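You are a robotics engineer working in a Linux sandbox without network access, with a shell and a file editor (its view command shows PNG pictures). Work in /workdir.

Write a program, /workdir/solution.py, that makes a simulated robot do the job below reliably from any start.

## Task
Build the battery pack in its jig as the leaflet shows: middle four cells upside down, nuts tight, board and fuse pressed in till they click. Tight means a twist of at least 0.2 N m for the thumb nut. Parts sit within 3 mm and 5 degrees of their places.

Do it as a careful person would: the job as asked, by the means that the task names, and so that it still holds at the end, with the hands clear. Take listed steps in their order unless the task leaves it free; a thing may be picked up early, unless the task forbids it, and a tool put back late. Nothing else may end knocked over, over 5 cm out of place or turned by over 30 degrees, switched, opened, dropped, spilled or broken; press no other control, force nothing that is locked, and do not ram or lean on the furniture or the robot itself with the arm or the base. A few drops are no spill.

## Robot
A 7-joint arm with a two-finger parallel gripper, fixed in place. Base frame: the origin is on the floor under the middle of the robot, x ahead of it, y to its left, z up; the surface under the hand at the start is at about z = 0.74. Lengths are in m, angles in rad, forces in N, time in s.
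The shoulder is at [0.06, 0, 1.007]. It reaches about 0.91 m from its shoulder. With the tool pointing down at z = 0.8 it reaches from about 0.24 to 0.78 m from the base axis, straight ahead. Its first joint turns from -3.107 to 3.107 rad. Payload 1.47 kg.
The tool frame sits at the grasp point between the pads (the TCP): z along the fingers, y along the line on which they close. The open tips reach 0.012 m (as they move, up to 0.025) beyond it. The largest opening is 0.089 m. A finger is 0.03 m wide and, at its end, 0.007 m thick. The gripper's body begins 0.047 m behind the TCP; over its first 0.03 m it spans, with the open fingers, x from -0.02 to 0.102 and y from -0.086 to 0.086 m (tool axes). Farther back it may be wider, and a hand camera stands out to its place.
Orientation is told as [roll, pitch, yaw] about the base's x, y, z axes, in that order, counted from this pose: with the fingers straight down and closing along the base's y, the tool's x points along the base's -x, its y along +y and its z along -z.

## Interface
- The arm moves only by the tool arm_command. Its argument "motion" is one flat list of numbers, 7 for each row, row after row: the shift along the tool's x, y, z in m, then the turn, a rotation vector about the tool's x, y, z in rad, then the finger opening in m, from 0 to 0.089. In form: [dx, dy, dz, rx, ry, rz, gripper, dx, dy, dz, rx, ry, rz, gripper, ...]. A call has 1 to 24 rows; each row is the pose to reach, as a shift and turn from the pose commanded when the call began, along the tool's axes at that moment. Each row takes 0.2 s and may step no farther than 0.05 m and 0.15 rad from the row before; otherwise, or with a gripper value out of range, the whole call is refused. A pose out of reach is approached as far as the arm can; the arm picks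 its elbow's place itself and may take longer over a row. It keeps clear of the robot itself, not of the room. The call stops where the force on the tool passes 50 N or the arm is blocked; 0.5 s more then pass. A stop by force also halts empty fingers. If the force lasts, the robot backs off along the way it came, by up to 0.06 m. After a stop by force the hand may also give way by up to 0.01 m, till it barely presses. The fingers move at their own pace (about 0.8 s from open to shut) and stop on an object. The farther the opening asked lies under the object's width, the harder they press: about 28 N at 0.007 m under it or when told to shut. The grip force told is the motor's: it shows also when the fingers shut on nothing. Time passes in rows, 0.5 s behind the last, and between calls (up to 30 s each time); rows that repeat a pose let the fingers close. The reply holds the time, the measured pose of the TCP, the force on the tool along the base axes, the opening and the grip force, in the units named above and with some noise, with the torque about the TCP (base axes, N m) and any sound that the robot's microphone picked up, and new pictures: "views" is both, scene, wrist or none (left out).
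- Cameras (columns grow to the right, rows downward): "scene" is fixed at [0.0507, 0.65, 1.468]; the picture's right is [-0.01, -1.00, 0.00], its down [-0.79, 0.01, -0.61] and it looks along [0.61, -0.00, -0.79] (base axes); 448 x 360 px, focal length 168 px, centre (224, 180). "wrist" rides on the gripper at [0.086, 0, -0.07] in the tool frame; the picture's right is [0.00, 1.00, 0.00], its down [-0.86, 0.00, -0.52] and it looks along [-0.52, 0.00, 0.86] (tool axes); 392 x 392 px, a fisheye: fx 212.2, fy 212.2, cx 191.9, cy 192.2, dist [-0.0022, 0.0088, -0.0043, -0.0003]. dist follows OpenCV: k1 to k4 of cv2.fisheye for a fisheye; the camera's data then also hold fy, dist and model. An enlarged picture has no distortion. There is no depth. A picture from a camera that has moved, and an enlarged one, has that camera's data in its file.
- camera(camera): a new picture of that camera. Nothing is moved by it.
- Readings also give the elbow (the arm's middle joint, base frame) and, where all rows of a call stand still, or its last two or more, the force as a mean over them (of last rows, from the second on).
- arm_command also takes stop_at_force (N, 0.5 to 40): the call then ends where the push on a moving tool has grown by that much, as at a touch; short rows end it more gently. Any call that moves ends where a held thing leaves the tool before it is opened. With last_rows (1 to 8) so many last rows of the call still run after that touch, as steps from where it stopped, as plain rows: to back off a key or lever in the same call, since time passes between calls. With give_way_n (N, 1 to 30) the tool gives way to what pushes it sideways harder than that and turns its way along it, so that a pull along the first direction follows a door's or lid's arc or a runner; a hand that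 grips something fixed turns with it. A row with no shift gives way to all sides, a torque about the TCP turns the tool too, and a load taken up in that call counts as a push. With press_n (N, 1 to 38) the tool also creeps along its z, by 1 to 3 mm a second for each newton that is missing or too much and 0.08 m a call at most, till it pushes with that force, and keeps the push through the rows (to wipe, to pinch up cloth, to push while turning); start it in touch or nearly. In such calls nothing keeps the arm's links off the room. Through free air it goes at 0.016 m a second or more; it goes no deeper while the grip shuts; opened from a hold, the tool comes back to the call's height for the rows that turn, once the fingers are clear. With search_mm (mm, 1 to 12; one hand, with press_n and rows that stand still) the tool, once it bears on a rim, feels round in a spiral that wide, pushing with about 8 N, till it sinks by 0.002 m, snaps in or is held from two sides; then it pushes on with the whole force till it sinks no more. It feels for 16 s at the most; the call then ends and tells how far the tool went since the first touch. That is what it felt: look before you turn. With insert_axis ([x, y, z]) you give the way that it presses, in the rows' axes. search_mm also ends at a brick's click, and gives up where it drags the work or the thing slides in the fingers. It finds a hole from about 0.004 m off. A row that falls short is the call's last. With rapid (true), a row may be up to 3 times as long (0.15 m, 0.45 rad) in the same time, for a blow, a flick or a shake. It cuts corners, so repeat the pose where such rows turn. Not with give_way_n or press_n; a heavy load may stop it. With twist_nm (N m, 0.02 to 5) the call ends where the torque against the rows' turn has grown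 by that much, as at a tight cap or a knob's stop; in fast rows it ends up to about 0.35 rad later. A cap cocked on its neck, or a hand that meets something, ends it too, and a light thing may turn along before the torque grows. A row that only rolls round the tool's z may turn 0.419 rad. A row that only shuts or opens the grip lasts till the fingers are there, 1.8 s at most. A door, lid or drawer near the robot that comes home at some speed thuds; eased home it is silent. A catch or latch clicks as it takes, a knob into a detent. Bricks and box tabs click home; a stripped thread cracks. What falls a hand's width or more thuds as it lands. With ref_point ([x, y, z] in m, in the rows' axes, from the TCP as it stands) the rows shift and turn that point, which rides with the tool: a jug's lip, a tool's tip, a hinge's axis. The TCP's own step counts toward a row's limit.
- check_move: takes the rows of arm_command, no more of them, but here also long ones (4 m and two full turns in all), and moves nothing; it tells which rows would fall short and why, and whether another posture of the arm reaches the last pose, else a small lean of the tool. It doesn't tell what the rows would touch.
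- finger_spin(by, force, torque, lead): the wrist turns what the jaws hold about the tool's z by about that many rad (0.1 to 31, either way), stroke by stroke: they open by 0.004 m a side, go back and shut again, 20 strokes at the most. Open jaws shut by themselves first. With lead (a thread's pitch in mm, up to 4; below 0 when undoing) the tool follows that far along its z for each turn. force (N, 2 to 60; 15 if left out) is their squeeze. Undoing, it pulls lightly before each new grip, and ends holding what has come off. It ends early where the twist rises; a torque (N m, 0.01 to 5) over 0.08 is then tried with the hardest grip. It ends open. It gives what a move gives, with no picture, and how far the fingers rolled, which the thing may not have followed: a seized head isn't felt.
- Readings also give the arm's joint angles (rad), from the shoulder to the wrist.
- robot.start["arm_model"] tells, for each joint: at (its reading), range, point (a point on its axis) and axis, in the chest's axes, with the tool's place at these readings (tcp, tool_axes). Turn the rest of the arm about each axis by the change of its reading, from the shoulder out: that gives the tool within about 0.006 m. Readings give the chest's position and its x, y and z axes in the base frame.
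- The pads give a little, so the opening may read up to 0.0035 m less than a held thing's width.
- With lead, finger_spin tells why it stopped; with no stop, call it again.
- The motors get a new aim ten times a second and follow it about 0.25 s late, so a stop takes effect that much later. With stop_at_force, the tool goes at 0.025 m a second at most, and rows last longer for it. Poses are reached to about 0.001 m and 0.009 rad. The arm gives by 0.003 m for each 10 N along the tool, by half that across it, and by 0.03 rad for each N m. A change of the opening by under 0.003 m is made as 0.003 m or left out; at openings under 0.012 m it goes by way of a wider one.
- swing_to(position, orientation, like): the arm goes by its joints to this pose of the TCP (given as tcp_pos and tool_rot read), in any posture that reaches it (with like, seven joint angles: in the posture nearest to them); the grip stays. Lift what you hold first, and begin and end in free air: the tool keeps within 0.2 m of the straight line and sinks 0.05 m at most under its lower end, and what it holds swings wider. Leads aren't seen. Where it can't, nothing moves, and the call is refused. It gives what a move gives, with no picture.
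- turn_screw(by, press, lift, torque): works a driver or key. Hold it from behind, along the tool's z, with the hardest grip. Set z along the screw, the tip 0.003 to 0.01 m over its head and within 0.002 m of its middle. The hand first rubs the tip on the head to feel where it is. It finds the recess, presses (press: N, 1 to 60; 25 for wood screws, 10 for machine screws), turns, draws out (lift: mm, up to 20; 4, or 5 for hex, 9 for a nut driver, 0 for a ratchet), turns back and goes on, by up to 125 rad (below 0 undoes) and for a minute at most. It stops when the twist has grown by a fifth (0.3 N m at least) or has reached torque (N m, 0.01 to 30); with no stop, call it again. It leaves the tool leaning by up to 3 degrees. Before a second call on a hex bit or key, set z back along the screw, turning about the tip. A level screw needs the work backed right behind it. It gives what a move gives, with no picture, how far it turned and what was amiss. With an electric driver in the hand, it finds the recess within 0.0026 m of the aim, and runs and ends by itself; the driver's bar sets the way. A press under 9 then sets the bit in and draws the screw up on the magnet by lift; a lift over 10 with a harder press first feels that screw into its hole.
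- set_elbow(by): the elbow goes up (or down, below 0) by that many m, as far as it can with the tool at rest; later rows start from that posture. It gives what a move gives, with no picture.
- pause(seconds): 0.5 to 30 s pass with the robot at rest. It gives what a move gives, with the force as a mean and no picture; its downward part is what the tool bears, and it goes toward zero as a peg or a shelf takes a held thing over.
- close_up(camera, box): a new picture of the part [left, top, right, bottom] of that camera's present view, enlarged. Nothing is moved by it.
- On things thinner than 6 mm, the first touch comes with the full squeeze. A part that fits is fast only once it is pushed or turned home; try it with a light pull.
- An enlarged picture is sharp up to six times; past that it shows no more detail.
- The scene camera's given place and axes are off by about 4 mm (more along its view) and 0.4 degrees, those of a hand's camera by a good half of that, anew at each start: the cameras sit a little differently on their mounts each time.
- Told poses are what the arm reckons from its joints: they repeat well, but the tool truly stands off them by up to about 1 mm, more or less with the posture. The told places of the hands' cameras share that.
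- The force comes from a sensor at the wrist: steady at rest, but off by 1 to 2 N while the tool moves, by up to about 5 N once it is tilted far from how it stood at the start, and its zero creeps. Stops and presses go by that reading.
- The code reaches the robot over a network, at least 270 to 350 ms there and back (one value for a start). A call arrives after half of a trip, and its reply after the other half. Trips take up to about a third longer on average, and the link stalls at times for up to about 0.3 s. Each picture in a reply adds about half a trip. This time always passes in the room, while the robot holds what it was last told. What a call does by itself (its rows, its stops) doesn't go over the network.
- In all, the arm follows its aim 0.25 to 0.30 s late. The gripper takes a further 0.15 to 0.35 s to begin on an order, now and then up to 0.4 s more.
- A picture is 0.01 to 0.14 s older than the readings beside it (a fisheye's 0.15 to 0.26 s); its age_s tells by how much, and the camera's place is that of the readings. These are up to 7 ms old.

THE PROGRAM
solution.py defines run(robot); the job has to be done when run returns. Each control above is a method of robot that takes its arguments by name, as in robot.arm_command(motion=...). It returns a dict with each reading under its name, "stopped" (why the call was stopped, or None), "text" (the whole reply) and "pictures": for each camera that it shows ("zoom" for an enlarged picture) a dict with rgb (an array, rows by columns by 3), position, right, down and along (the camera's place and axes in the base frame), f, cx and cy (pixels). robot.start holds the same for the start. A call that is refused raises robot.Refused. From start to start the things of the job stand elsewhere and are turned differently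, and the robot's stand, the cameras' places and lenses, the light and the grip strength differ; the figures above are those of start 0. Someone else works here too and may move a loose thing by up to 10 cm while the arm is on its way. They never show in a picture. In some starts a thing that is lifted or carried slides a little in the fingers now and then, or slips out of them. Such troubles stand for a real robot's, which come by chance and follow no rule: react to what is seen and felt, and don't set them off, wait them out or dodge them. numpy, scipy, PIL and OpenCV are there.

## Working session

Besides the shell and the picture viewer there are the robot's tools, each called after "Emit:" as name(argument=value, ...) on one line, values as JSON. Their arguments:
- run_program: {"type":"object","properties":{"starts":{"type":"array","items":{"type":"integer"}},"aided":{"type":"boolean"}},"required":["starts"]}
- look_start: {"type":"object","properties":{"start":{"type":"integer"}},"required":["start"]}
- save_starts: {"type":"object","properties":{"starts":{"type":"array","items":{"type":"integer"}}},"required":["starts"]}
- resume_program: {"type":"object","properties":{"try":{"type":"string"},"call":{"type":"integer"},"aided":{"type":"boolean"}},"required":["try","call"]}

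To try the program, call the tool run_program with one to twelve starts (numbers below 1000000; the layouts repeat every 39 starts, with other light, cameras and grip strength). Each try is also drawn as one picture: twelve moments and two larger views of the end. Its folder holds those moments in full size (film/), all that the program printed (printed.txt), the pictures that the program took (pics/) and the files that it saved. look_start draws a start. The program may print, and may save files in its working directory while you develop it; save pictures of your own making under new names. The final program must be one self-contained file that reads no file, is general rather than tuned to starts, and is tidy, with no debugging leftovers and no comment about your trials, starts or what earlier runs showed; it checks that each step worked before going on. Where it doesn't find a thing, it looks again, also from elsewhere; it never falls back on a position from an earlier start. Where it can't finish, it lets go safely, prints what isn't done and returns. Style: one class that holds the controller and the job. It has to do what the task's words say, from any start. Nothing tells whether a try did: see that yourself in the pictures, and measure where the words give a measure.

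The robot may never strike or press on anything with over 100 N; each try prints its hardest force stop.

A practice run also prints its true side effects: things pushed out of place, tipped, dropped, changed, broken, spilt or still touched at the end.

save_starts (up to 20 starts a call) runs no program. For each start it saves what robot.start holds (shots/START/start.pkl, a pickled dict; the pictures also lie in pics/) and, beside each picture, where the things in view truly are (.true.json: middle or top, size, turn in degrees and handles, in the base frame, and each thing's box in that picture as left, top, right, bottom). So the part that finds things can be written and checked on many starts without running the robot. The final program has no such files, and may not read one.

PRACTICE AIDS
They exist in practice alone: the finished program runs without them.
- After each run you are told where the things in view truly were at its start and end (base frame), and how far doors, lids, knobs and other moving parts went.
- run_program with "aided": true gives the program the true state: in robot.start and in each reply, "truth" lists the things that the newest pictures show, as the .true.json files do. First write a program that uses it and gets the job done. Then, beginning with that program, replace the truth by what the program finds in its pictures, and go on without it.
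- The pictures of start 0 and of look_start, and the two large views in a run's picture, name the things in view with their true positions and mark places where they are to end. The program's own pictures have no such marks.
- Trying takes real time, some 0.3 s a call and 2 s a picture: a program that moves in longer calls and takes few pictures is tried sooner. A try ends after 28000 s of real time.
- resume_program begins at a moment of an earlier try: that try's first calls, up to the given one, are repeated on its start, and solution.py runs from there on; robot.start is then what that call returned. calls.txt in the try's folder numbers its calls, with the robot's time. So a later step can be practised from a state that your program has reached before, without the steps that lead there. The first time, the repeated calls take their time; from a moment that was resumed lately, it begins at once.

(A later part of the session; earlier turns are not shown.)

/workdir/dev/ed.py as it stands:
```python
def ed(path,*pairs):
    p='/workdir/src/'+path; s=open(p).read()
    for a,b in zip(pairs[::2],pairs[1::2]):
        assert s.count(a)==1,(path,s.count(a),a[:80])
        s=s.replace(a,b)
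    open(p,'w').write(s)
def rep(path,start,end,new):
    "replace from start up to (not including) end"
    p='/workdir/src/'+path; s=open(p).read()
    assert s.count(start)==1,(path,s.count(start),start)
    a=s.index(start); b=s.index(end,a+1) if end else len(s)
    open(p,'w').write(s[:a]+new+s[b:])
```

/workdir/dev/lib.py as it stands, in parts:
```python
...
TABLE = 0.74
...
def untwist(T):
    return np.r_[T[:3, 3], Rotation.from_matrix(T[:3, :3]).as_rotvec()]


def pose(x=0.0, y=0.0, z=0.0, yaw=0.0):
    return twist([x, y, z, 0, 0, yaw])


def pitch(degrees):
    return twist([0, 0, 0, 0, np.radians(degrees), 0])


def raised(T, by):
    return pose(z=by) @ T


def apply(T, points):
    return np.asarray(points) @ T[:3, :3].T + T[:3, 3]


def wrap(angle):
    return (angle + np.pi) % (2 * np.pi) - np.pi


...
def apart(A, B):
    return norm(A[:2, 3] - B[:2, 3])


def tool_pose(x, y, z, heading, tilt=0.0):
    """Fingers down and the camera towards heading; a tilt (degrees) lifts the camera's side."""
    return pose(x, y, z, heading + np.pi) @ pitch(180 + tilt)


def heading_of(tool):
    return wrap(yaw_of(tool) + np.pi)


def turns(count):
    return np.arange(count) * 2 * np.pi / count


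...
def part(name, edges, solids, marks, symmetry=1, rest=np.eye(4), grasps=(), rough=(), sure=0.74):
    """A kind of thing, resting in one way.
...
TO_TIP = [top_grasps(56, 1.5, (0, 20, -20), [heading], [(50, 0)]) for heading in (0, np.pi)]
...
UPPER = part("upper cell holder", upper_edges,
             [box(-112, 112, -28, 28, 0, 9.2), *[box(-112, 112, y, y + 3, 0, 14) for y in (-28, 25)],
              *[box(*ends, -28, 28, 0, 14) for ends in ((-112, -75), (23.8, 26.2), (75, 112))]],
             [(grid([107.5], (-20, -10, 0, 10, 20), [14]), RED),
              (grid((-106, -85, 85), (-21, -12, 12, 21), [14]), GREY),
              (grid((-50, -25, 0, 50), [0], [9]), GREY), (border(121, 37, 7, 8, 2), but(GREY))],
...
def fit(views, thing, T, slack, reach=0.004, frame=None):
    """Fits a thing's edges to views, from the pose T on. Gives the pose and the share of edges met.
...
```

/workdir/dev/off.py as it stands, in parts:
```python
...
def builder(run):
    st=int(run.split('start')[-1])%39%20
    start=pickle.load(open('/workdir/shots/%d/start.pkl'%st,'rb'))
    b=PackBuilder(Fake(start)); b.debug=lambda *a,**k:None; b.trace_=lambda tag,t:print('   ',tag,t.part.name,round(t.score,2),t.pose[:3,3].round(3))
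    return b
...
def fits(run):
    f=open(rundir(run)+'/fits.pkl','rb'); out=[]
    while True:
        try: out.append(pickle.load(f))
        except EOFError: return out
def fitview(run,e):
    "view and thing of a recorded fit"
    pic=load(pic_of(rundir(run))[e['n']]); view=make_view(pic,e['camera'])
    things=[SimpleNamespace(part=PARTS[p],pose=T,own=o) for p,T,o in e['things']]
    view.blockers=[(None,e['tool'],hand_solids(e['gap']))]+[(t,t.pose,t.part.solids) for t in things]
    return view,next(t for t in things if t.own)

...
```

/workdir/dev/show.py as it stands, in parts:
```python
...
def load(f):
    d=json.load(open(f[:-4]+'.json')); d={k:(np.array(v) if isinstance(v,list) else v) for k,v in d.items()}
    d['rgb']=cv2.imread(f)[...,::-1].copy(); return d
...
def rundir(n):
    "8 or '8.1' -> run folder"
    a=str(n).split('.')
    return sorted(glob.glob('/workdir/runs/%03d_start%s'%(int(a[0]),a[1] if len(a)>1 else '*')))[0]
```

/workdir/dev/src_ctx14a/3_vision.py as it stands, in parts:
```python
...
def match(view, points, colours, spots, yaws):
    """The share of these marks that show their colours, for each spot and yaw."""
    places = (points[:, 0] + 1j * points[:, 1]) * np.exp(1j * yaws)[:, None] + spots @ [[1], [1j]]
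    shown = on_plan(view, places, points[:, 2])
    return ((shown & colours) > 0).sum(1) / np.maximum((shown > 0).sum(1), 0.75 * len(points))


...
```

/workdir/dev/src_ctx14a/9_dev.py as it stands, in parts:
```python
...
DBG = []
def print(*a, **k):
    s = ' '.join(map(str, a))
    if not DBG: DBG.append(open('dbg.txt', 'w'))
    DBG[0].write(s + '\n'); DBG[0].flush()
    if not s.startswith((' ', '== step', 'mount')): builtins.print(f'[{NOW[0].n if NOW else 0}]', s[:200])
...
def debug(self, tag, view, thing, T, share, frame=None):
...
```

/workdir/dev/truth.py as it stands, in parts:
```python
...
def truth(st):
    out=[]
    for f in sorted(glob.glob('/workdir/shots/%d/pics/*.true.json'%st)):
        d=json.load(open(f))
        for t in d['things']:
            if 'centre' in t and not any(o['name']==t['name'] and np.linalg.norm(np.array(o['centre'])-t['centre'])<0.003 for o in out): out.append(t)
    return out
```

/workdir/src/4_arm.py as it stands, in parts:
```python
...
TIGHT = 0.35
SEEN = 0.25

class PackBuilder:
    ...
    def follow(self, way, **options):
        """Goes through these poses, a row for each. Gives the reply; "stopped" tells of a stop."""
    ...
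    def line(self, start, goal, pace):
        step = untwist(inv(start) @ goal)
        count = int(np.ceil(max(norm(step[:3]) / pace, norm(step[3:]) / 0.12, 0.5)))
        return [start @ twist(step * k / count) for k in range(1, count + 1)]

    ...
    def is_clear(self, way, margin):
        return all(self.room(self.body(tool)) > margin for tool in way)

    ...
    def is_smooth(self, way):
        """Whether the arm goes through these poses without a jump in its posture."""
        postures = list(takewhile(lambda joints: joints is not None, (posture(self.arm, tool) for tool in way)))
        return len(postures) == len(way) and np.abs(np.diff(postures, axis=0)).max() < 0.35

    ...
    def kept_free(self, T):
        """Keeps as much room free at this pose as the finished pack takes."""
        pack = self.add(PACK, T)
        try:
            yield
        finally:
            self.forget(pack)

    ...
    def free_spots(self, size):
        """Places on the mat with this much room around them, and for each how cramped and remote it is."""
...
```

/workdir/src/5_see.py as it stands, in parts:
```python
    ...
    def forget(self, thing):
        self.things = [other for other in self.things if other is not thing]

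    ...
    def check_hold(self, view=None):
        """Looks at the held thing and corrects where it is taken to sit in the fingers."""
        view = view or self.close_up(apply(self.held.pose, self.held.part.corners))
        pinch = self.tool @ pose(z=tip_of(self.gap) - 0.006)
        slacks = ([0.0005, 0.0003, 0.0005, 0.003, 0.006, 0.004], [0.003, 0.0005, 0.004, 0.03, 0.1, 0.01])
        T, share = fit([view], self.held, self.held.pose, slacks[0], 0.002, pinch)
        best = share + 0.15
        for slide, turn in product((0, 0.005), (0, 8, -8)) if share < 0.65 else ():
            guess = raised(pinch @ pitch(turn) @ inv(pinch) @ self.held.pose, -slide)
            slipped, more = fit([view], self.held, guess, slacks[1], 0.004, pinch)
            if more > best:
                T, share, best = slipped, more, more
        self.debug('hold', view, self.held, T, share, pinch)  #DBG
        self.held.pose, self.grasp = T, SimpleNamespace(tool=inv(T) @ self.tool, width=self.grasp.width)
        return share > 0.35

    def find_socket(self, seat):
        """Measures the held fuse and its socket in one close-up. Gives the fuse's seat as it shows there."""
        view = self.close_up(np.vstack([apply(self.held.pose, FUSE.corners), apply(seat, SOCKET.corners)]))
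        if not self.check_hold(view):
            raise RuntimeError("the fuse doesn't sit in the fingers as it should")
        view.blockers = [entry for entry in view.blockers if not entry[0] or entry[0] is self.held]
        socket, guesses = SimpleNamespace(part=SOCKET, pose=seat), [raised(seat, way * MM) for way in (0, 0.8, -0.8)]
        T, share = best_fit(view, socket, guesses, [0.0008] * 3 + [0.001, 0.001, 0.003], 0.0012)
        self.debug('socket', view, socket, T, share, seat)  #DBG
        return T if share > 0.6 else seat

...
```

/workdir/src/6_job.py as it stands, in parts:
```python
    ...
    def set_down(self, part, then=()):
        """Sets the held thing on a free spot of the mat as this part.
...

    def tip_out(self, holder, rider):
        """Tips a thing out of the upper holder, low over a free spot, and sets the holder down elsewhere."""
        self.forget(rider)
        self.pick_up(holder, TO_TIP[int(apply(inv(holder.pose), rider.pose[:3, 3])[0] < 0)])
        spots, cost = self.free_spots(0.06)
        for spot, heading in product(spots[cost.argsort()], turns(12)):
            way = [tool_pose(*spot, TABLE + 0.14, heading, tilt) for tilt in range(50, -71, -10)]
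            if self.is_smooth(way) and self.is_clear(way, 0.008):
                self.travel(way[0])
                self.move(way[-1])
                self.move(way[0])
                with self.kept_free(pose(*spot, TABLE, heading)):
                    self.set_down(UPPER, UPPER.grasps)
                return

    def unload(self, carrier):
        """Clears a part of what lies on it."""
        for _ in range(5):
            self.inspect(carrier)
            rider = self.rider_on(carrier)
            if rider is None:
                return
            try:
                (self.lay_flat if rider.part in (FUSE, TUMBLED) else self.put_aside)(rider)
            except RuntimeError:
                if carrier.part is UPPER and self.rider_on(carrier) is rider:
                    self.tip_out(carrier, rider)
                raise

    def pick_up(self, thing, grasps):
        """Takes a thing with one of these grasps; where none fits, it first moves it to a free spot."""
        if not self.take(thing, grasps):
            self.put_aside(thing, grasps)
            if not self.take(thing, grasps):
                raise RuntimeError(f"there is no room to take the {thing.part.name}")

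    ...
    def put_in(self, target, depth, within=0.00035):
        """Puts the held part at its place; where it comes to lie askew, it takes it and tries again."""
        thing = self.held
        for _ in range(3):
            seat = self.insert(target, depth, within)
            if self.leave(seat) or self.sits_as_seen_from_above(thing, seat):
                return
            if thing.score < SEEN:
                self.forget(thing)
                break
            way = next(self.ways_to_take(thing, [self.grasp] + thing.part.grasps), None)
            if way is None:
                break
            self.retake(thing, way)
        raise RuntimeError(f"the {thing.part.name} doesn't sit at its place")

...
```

View /workdir/pics/a.png

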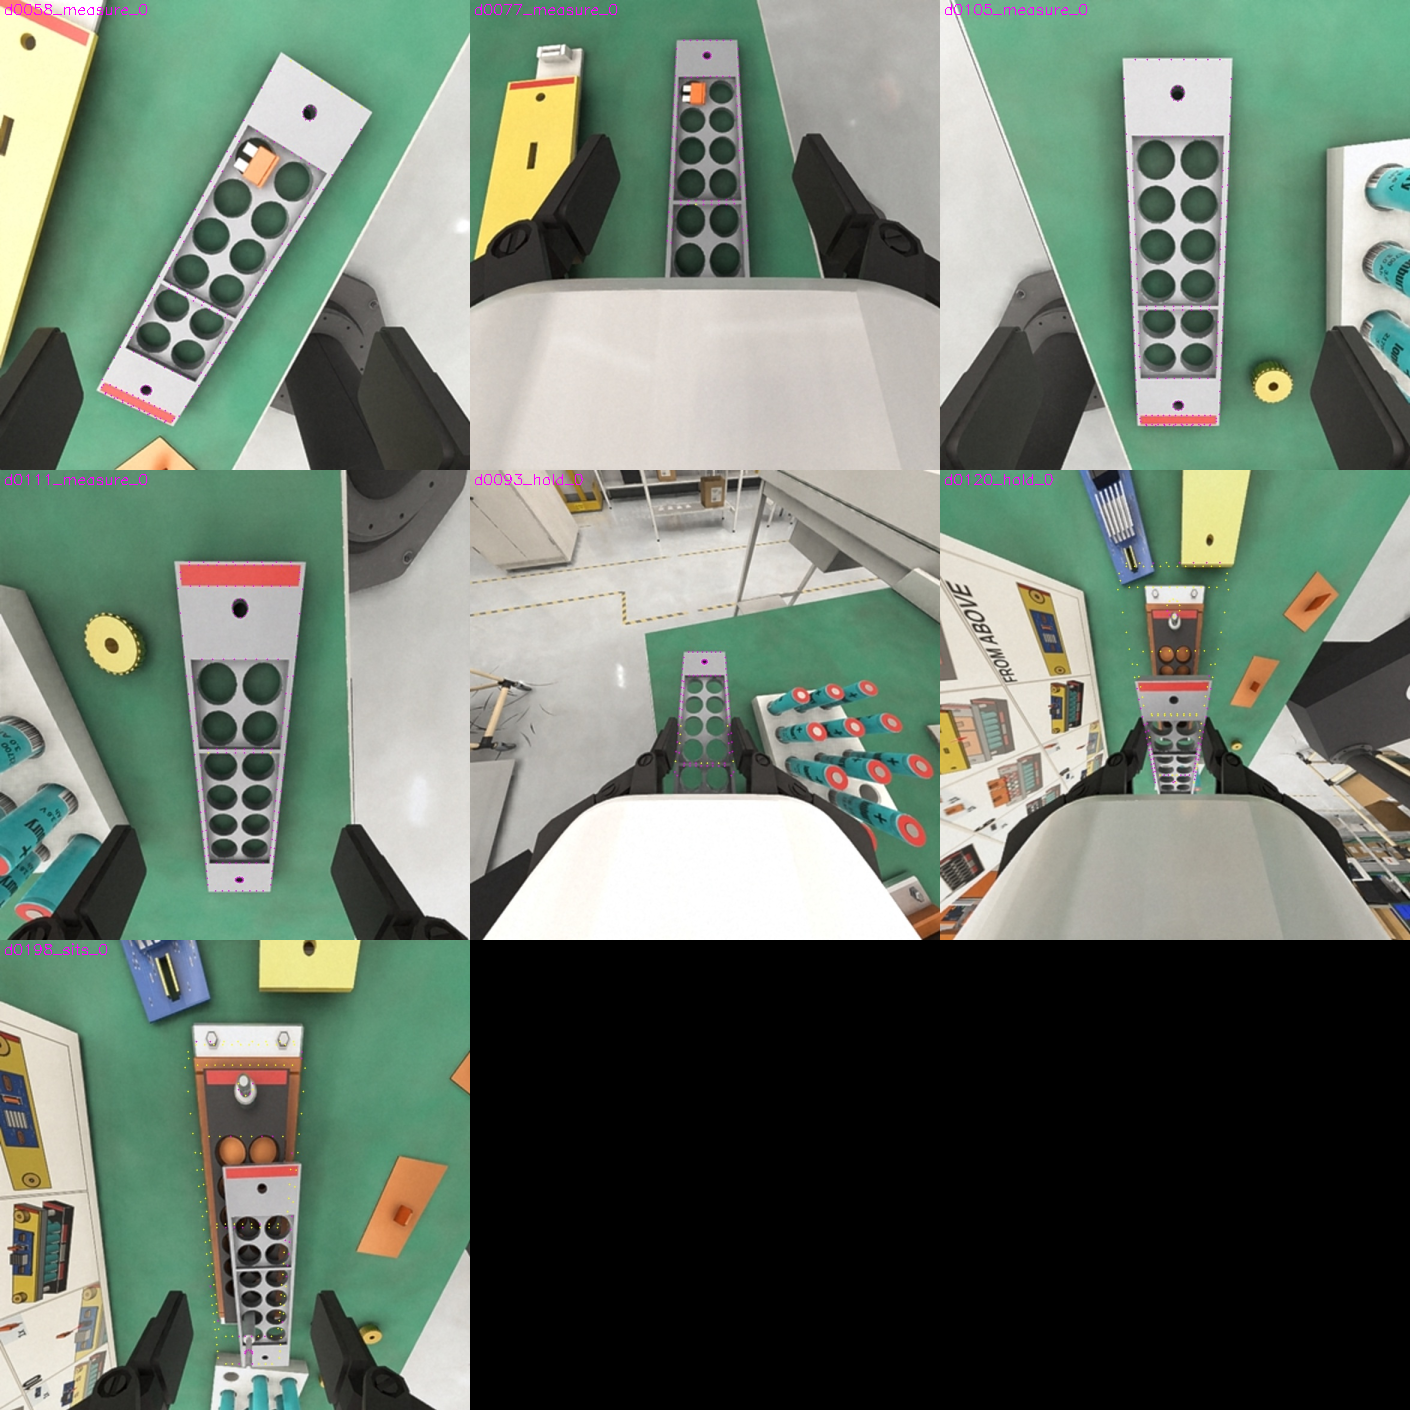

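```bash
cd /workdir && python3 - <<'EOF'
import glob,re,collections,numpy as np
D=collections.defaultdict(list)
for f in sorted(glob.glob('runs/0[3-5][0-9]_start*/fits.txt')):
    r=int(f.split('/')[1][:3])
    if r<36: continue
    for l in open(f):
        m=re.match(r'\s*\[(\d+)\] (hold|sits) (.*) share ([\d.]+)',l)
        if m: D[m[2],m[3]].append((float(m[4]),'%d.%s:%s'%(r,f.split('start')[1].split('/')[0],m[1])))
for k in sorted(D):
    v=sorted(D[k]); s=np.array([x[0] for x in v])
    print(k,len(s),'pct 1/5/25/50',np.percentile(s,[1,5,25,50]).round(2),'low:',' '.join('%.2f@%s'%x for x in v[:7]))
EOF
grep -n "def shows" -A12 src/3_vision.py; grep -n "def fit(" -B2 -A45 src/3_vision.py
```

```text
('hold', 'cell') 689 pct 1/5/25/50 [0.65 0.67 0.76 0.81] low: 0.42@40.130:174 0.59@39.132:192 0.60@39.132:184 0.63@55.61:177 0.63@55.63:327 0.64@43.125:264 0.65@38.125:262
('hold', 'circuit board') 31 pct 1/5/25/50 [0.66 0.67 0.77 0.82] low: 0.66@38.131:533 0.67@38.121:539 0.67@55.61:665 0.68@38.130:541 0.74@38.125:481 0.76@50.22:569 0.77@46.20:529
('hold', 'clamp lid') 32 pct 1/5/25/50 [0.65 0.66 0.84 0.98] low: 0.64@39.125:620 0.66@39.125:698 0.66@39.125:702 0.68@38.127:413 0.70@38.130:420 0.72@43.156:482 0.74@46.22:477
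('hold', 'fuse') 131 pct 1/5/25/50 [0.59 0.67 0.74 0.8 ] low: 0.52@47.22:603 0.57@48.22:632 0.64@38.124:577 0.67@38.125:514 0.67@38.129:646 0.67@38.131:587 0.67@50.22:816
('hold', 'long copper strip') 41 pct 1/5/25/50 [0.75 0.78 0.85 0.89] low: 0.73@43.157:386 0.78@43.136:37 0.78@46.22:429 0.79@38.127:363 0.79@43.136:442 0.80@38.126:383 0.82@38.123:413
('hold', 'lying cell') 403 pct 1/5/25/50 [0.3  0.52 0.72 0.78] low: 0.09@46.22:236 0.14@46.22:229 0.14@46.22:231 0.26@40.130:294 0.30@41.125:307 0.30@41.125:459 0.36@53.14:370
('hold', 'short copper strip') 39 pct 1/5/25/50 [0.71 0.74 0.81 0.86] low: 0.71@38.124:406 0.72@38.120:375 0.74@38.131:426 0.75@38.125:376 0.75@46.22:448 0.78@38.126:401 0.81@38.127:391
('hold', 'thumb nut') 46 pct 1/5/25/50 [0.76 0.77 0.9  0.93] low: 0.76@38.126:445 0.76@38.126:477 0.76@38.127:434 0.79@38.129:531 0.79@46.22:499 0.81@55.60:553 0.83@38.121:472
('hold', 'tumbled fuse') 6 pct 1/5/25/50 [0. 0. 0. 0.] low: 0.00@38.123:369 0.00@46.20:572 0.00@52.20:588 0.00@55.59:668 0.00@59.5:62 0.00@59.6:83
('hold', 'upper cell holder') 59 pct 1/5/25/50 [0.55 0.69 0.82 0.87] low: 0.41@59.63:120 0.66@55.62:457 0.69@38.127:345 0.69@43.157:367 0.70@43.135:395 0.70@43.156:399 0.72@39.132:361
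('sits', 'cell') 352 pct 1/5/25/50 [0.74 0.77 0.81 0.83] low: 0.06@53.24:348 0.15@53.24:351 0.69@55.165:99 0.73@38.131:62 0.74@38.126:98 0.75@38.123:81 0.76@39.120:293
('sits', 'circuit board') 50 pct 1/5/25/50 [0.97 0.98 1.   1.  ] low: 0.97@48.22:619 0.98@46.22:589 0.98@46.22:590 0.98@50.22:598 0.98@50.22:600 0.98@55.160:606 0.99@55.160:604
('sits', 'clamp lid') 25 pct 1/5/25/50 [0.84 0.92 0.95 0.98] low: 0.81@38.129:516 0.92@55.61:475 0.93@38.130:427 0.93@43.156:530 0.94@46.21:411 0.94@55.64:473 0.95@38.120:404
('sits', 'fuse') 46 pct 1/5/25/50 [0.08 0.75 0.75 0.75] low: 0.04@46.22:652 0.13@46.22:650 0.75@38.123:643 0.75@38.126:565 0.75@38.126:566 0.75@38.129:684 0.75@38.129:685
('sits', 'long copper strip') 29 pct 1/5/25/50 [0.87 0.93 1.   1.  ] low: 0.86@46.20:404 0.91@43.136:466 0.97@55.59:455 0.97@55.60:473 0.99@55.67:440 1.00@38.120:363 1.00@38.121:376
('sits', 'lying cell') 270 pct 1/5/25/50 [0.61 0.65 0.67 0.7 ] low: 0.58@38.132:173 0.58@39.132:133 0.58@43.135:137 0.62@38.120:133 0.64@37.122:154 0.64@39.120:139 0.64@39.125:134
('sits', 'short copper strip') 28 pct 1/5/25/50 [0.79 0.8  0.9  0.99] low: 0.78@55.61:448 0.80@38.130:405 0.80@46.22:460 0.87@38.125:384 0.87@38.127:398 0.87@55.67:461 0.89@55.68:500
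('sits', 'thumb nut') 66 pct 1/5/25/50 [0.8  0.81 0.86 0.9 ] low: 0.79@38.132:495 0.81@38.127:479 0.81@46.21:437 0.81@46.22:549 0.81@55.60:600 0.83@38.125:432 0.83@38.125:464
('sits', 'upper cell holder') 38 pct 1/5/25/50 [0.53 0.94 0.96 0.98] low: 0.29@59.63:198 0.93@43.136:412 0.94@59.6:117 0.95@38.130:369 0.95@55.160:404 0.95@55.61:405 0.95@59.102:127
87:def shows(view, points, colours):
88-    """The share of these points that show one of these colours."""
89-    pixels = project(view, points)[None].astype(np.float32)
90-    return (cv2.remap(colours_of(view.image), pixels, None, cv2.INTER_NEAREST) & colours > 0).mean()
91-
92-
93-def plan_of(view, covered):
94-    """The picture's colours laid out on the table's plane, a mm to a pixel; 0 where nothing shows."""
95-    steps = np.arange(-PLAN_REACH, PLAN_REACH, MM)
96-    x, y = np.meshgrid(steps + view.camera[0, 3], steps + view.camera[1, 3], indexing="ij")
97-    pixels = project(view, np.stack([x, y, np.full_like(x, TABLE)], -1)).astype(np.float32)
98-    shown = cv2.remap((~covered).astype(np.uint8), pixels, None, cv2.INTER_NEAREST) > 0
99-    image = cv2.remap(cv2.GaussianBlur(view.image, (0, 0), 0.5), pixels, None, cv2.INTER_LINEAR)
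269-
270-
271:def fit(views, thing, T, slack, reach=0.004, frame=None):
272-    """Fits a thing's edges to views, from the pose T on. Gives the pose and the share of edges met.
273-
274-    slack tells how far it may shift and turn on each axis of the frame (else: level, at the thing).
275-    """
276-    frame = pose(*T[:3, 3]) if frame is None else frame
277-    stiffness, change = 1 / np.maximum(slack, 1e-7) ** 2, np.zeros(6)
278-    start = inv(frame) @ T
279-    for reach in np.geomspace(reach, 0.0005, 4):
280-        traces = [trace(view, thing, T, reach) for view in views]
281-        for _ in range(4):
282-            normal, pull, met = np.diag(stiffness), -stiffness * change, []
283-            for view, (local, normals, found) in zip(views, traces):
284-                miss, points, normals = misses(view, T, local, normals)
285-                J = slopes(frame @ pose(*change[:3]), points, normals)
286-                w = weights(view, miss, found, points, reach) * min(1, 12 / max(len(miss), 1))
287-                normal, pull = normal + J.T @ (J * w[:, None]), pull - J.T @ (w * miss)
288-                met += list(found & (np.abs(miss) < 0.6 + view.f[0] / 1000))
289-            change = change + np.linalg.solve(normal, pull)
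290-            T = frame @ twist(change) @ start
291-    return T, sum(met) / max(len(met), 15)
292-
293-
294-def best_fit(view, thing, guesses, slack, reach):
295-    return max((fit([view], thing, guess, slack, reach) for guess in guesses), key=lambda result: result[1])
296-
297-
298-def fit_cells(views, guesses):
299-    """Poses of a cell, with their shares, that are fitted from these guesses and then either way round."""
300-    cell = SimpleNamespace(part=LYING_CELL)
301-    rough = sorted((fit(views, cell, T, PERCHED, 0.007) for T in guesses), key=lambda result: -result[1])
302-    return [fit(views, cell, T @ flip @ pose(z=along), PERCHED)
303-            for (T, _), flip, along in product(rough[:3], (np.eye(4), UPSIDE_DOWN), (0, 0.005, -0.005))]
304-
305-
306-def on_sight(view, T, point, height):
307-    """A pose, shifted along the line of sight through one of its points till that point is at this height."""
308-    seen = apply(T, point)
309-    way = view.camera[:3, 3] - seen
310-    return pose(*way / way[2] * (height - seen[2])) @ T
311-
312-
313-def nut_guesses(view, T):
314-    """Poses on its hub, head and edge at which a nut would show about where it does at the pose T."""
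315-    seen, floor = apply(T, [0, 0, 0.0095]), apply(T, NUT.corners)[:, 2].min()
316-    way, guesses = view.camera[:3, 3] - seen, []
```

```bash
cd /workdir/dev && cat > e.py <<'EOF'
from ed import *
rep('6_job.py', '    def tip_out(self, holder, rider):', '    def unload(self, carrier):', '''    def tip_out(self, holder, rider):
        """Carries the upper holder level to a free spot, tips a thing out of it there and sets it down elsewhere."""
        self.pick_up(holder, TO_TIP[int(apply(inv(holder.pose), rider.pose[:3, 3])[0] < 0)])
        self.things = [thing for thing in self.things if thing is holder or apart(thing.pose, rider.pose) > 0.02]
        spots, cost = self.free_spots(0.06)
        spots = spots[np.argsort(cost + 0.1 * norm(spots - self.aim[:2, 3], axis=1))]
        for spot, turn in product(spots, sorted(wrap(turns(12)), key=abs)):
            heading = heading_of(self.aim) + turn
            tipping = [tool_pose(*spot, TABLE + 0.14, heading, tilt) for tilt in range(50, -71, -8)]
            way = self.line(self.aim, raised(tipping[0], 0.02), 0.015) + tipping
            if self.is_smooth(tipping[::-1]) and self.is_smooth(way) and self.is_clear(way, 0.008):
                self.follow(way + tipping[::-1])
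                with self.kept_free(pose(*spot, TABLE, heading)):
                    self.set_down(UPPER, UPPER.grasps)
                return

''')
ed('6_job.py', '''            if thing.score < SEEN:
                self.forget(thing)
                break
''', '''            if thing.score < SEEN:
                self.forget(thing)
                self.lost = thing
                break
''')
ed('4_arm.py', 'SEEN = 0.25', 'SEEN = 0.45')
rep('5_see.py', '''        T, share = fit([view], self.held, self.held.pose, slacks[0], 0.002, pinch)''', '''    def find_socket(self, seat):''', '''        part, held = self.held.part, self.held.pose
        T, share = fit([view], self.held, held, slacks[0], 0.002, pinch)
        guesses = [raised(pinch @ pitch(turn) @ inv(pinch) @ held, -slide)
                   for slide, turn in product((0, 0.005), (0, 8, -8))]
        if part.symmetry:
            guesses += [held @ pose(along) for along in np.arange(part.corners[0, 0], part.corners[-1, 0], 0.006)]
        if share < 0.65:
            slipped, more = max((fit([view], self.held, guess, slacks[1], 0.004, pinch) for guess in guesses),
                                key=lambda result: result[1])
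            T, share = (slipped, more) if more > share + 0.15 else (T, share)
        self.debug('hold', view, self.held, T, share, pinch)  #DBG
        self.held.pose, self.grasp = T, SimpleNamespace(tool=inv(T) @ self.tool, width=self.grasp.width)
        return share > (0.5 if part.symmetry else 0.35)

''')
EOF
python3 e.py && cd .. && ./build.sh lib && cd dev && cat > t_hold.py <<'EOF'
from off import *
for run,n in (('59.63',120),('55.62',457),('47.22',603)):
    e=next(e for e in fits(run) if e['n']==n and e['tag']=='hold')
    view,th=fitview(run,e)
    b=builder(rundir(run)); b.tool,b.gap,b.held=e['tool'],e['gap'],th; th.pose=e['before']; b.grasp=SimpleNamespace(width=0.056)
    b.debug=lambda tag,v,t,T,s,f:print(run,t.part.name,round(s,2),untwist(inv(e['before'])@T).round(4))
    view.blockers=[(t,e['before'] if t is th else T,s) for t,T,s in view.blockers]
    t=time.time(); print(b.check_hold(view),'%.1fs'%(time.time()-t))
EOF
python3 t_hold.py; python3 - <<'EOF'
import pickle
f=open('/workdir/runs/059_start63/truth.pkl','rb')
while True:
    try: n,t=pickle.load(f)
    except EOFError: break
    if n in (109,111,120): print(n,[(x['centre'],x.get('tilt')) for x in (t['things'] if isinstance(t,dict) else t) if x['name'].startswith('upper')])
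EOF
```

```text
2421 solution.py
59.63 upper cell holder 0.87 [-0.056 -0.    -0.     0.002 -0.006  0.004]
True 0.9s
55.62 upper cell holder 0.66 [ 0.    -0.     0.     0.    -0.001 -0.   ]
True 0.0s
47.22 fuse 0.52 [-0.001 -0.    -0.    -0.     0.002  0.   ]
True 0.1s
109 [([0.036, 0.517, 0.747], 0)]
111 [([0.036, 0.517, 0.747], 0)]
120 [([0.356, 0.422, 0.858], 0)]
```

```bash
cd /workdir && wc -l src/*.py && cat build.sh && cat mk.py | head -80
```

```text
   242 src/1_geom.py
   306 src/2_parts.py
   381 src/3_vision.py
   319 src/4_arm.py
   357 src/5_see.py
   675 src/6_job.py
   132 src/9_dev.py
  2412 total
#!/bin/bash
# ./build.sh [final|lib]
cd /workdir
case "$1" in
 final) cat src/[1-6]_*.py | grep -v '#DBG' > solution.py ;;
 lib) cat src/[1-6]_*.py > dev/lib.py ;;
 *) cat src/[1-6]_*.py src/9_dev.py > solution.py; cat src/[1-6]_*.py > dev/lib.py ;;
esac
python3 -m py_compile solution.py && wc -l solution.py
#!/usr/bin/env python3
"mk.py [--from RUN STEP] [--last K] [--hook FILE] : dev build"
import sys,glob,base64,pickle,zlib,subprocess
sys.path.insert(0,'/workdir/dev')
from show import rundir
a=sys.argv[1:]
lib=''.join(open(f).read() for f in sorted(glob.glob('/workdir/src/[1-6]_*.py')))
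open('/workdir/dev/lib.py','w').write(lib)
s=lib+open('/workdir/src/9_dev.py').read()
if '--from' in a:
    i=a.index('--from'); run=rundir(a[i+1])
    raw=open('%s/state%02d.bin'%(run,int(a[i+2])),'rb').read()
    print('resume',run.split('/')[-1],'call',pickle.loads(zlib.decompress(raw))[1])
    s=s.replace('RESUME = None','RESUME = %r'%base64.b64encode(raw))
if '--last' in a: s=s.replace('LAST = None','LAST = %d'%int(a[a.index('--last')+1]))
if '--skip' in a: s=s.replace('SKIP = ()','SKIP = '+a[a.index('--skip')+1])
if '--tries' in a: s=s.replace('ATTEMPTS = 7','ATTEMPTS = '+a[a.index('--tries')+1])
if '--once' in a: s=s.replace('ATTEMPTS = 7','ATTEMPTS = 1')
if '--hook' in a: s+='\n'+open(a[a.index('--hook')+1]).read()+'\nHOOK = hook\n'
open('/workdir/solution.py','w').write(s); compile(s,'solution.py','exec'); print('ok',len(s.splitlines()))
```

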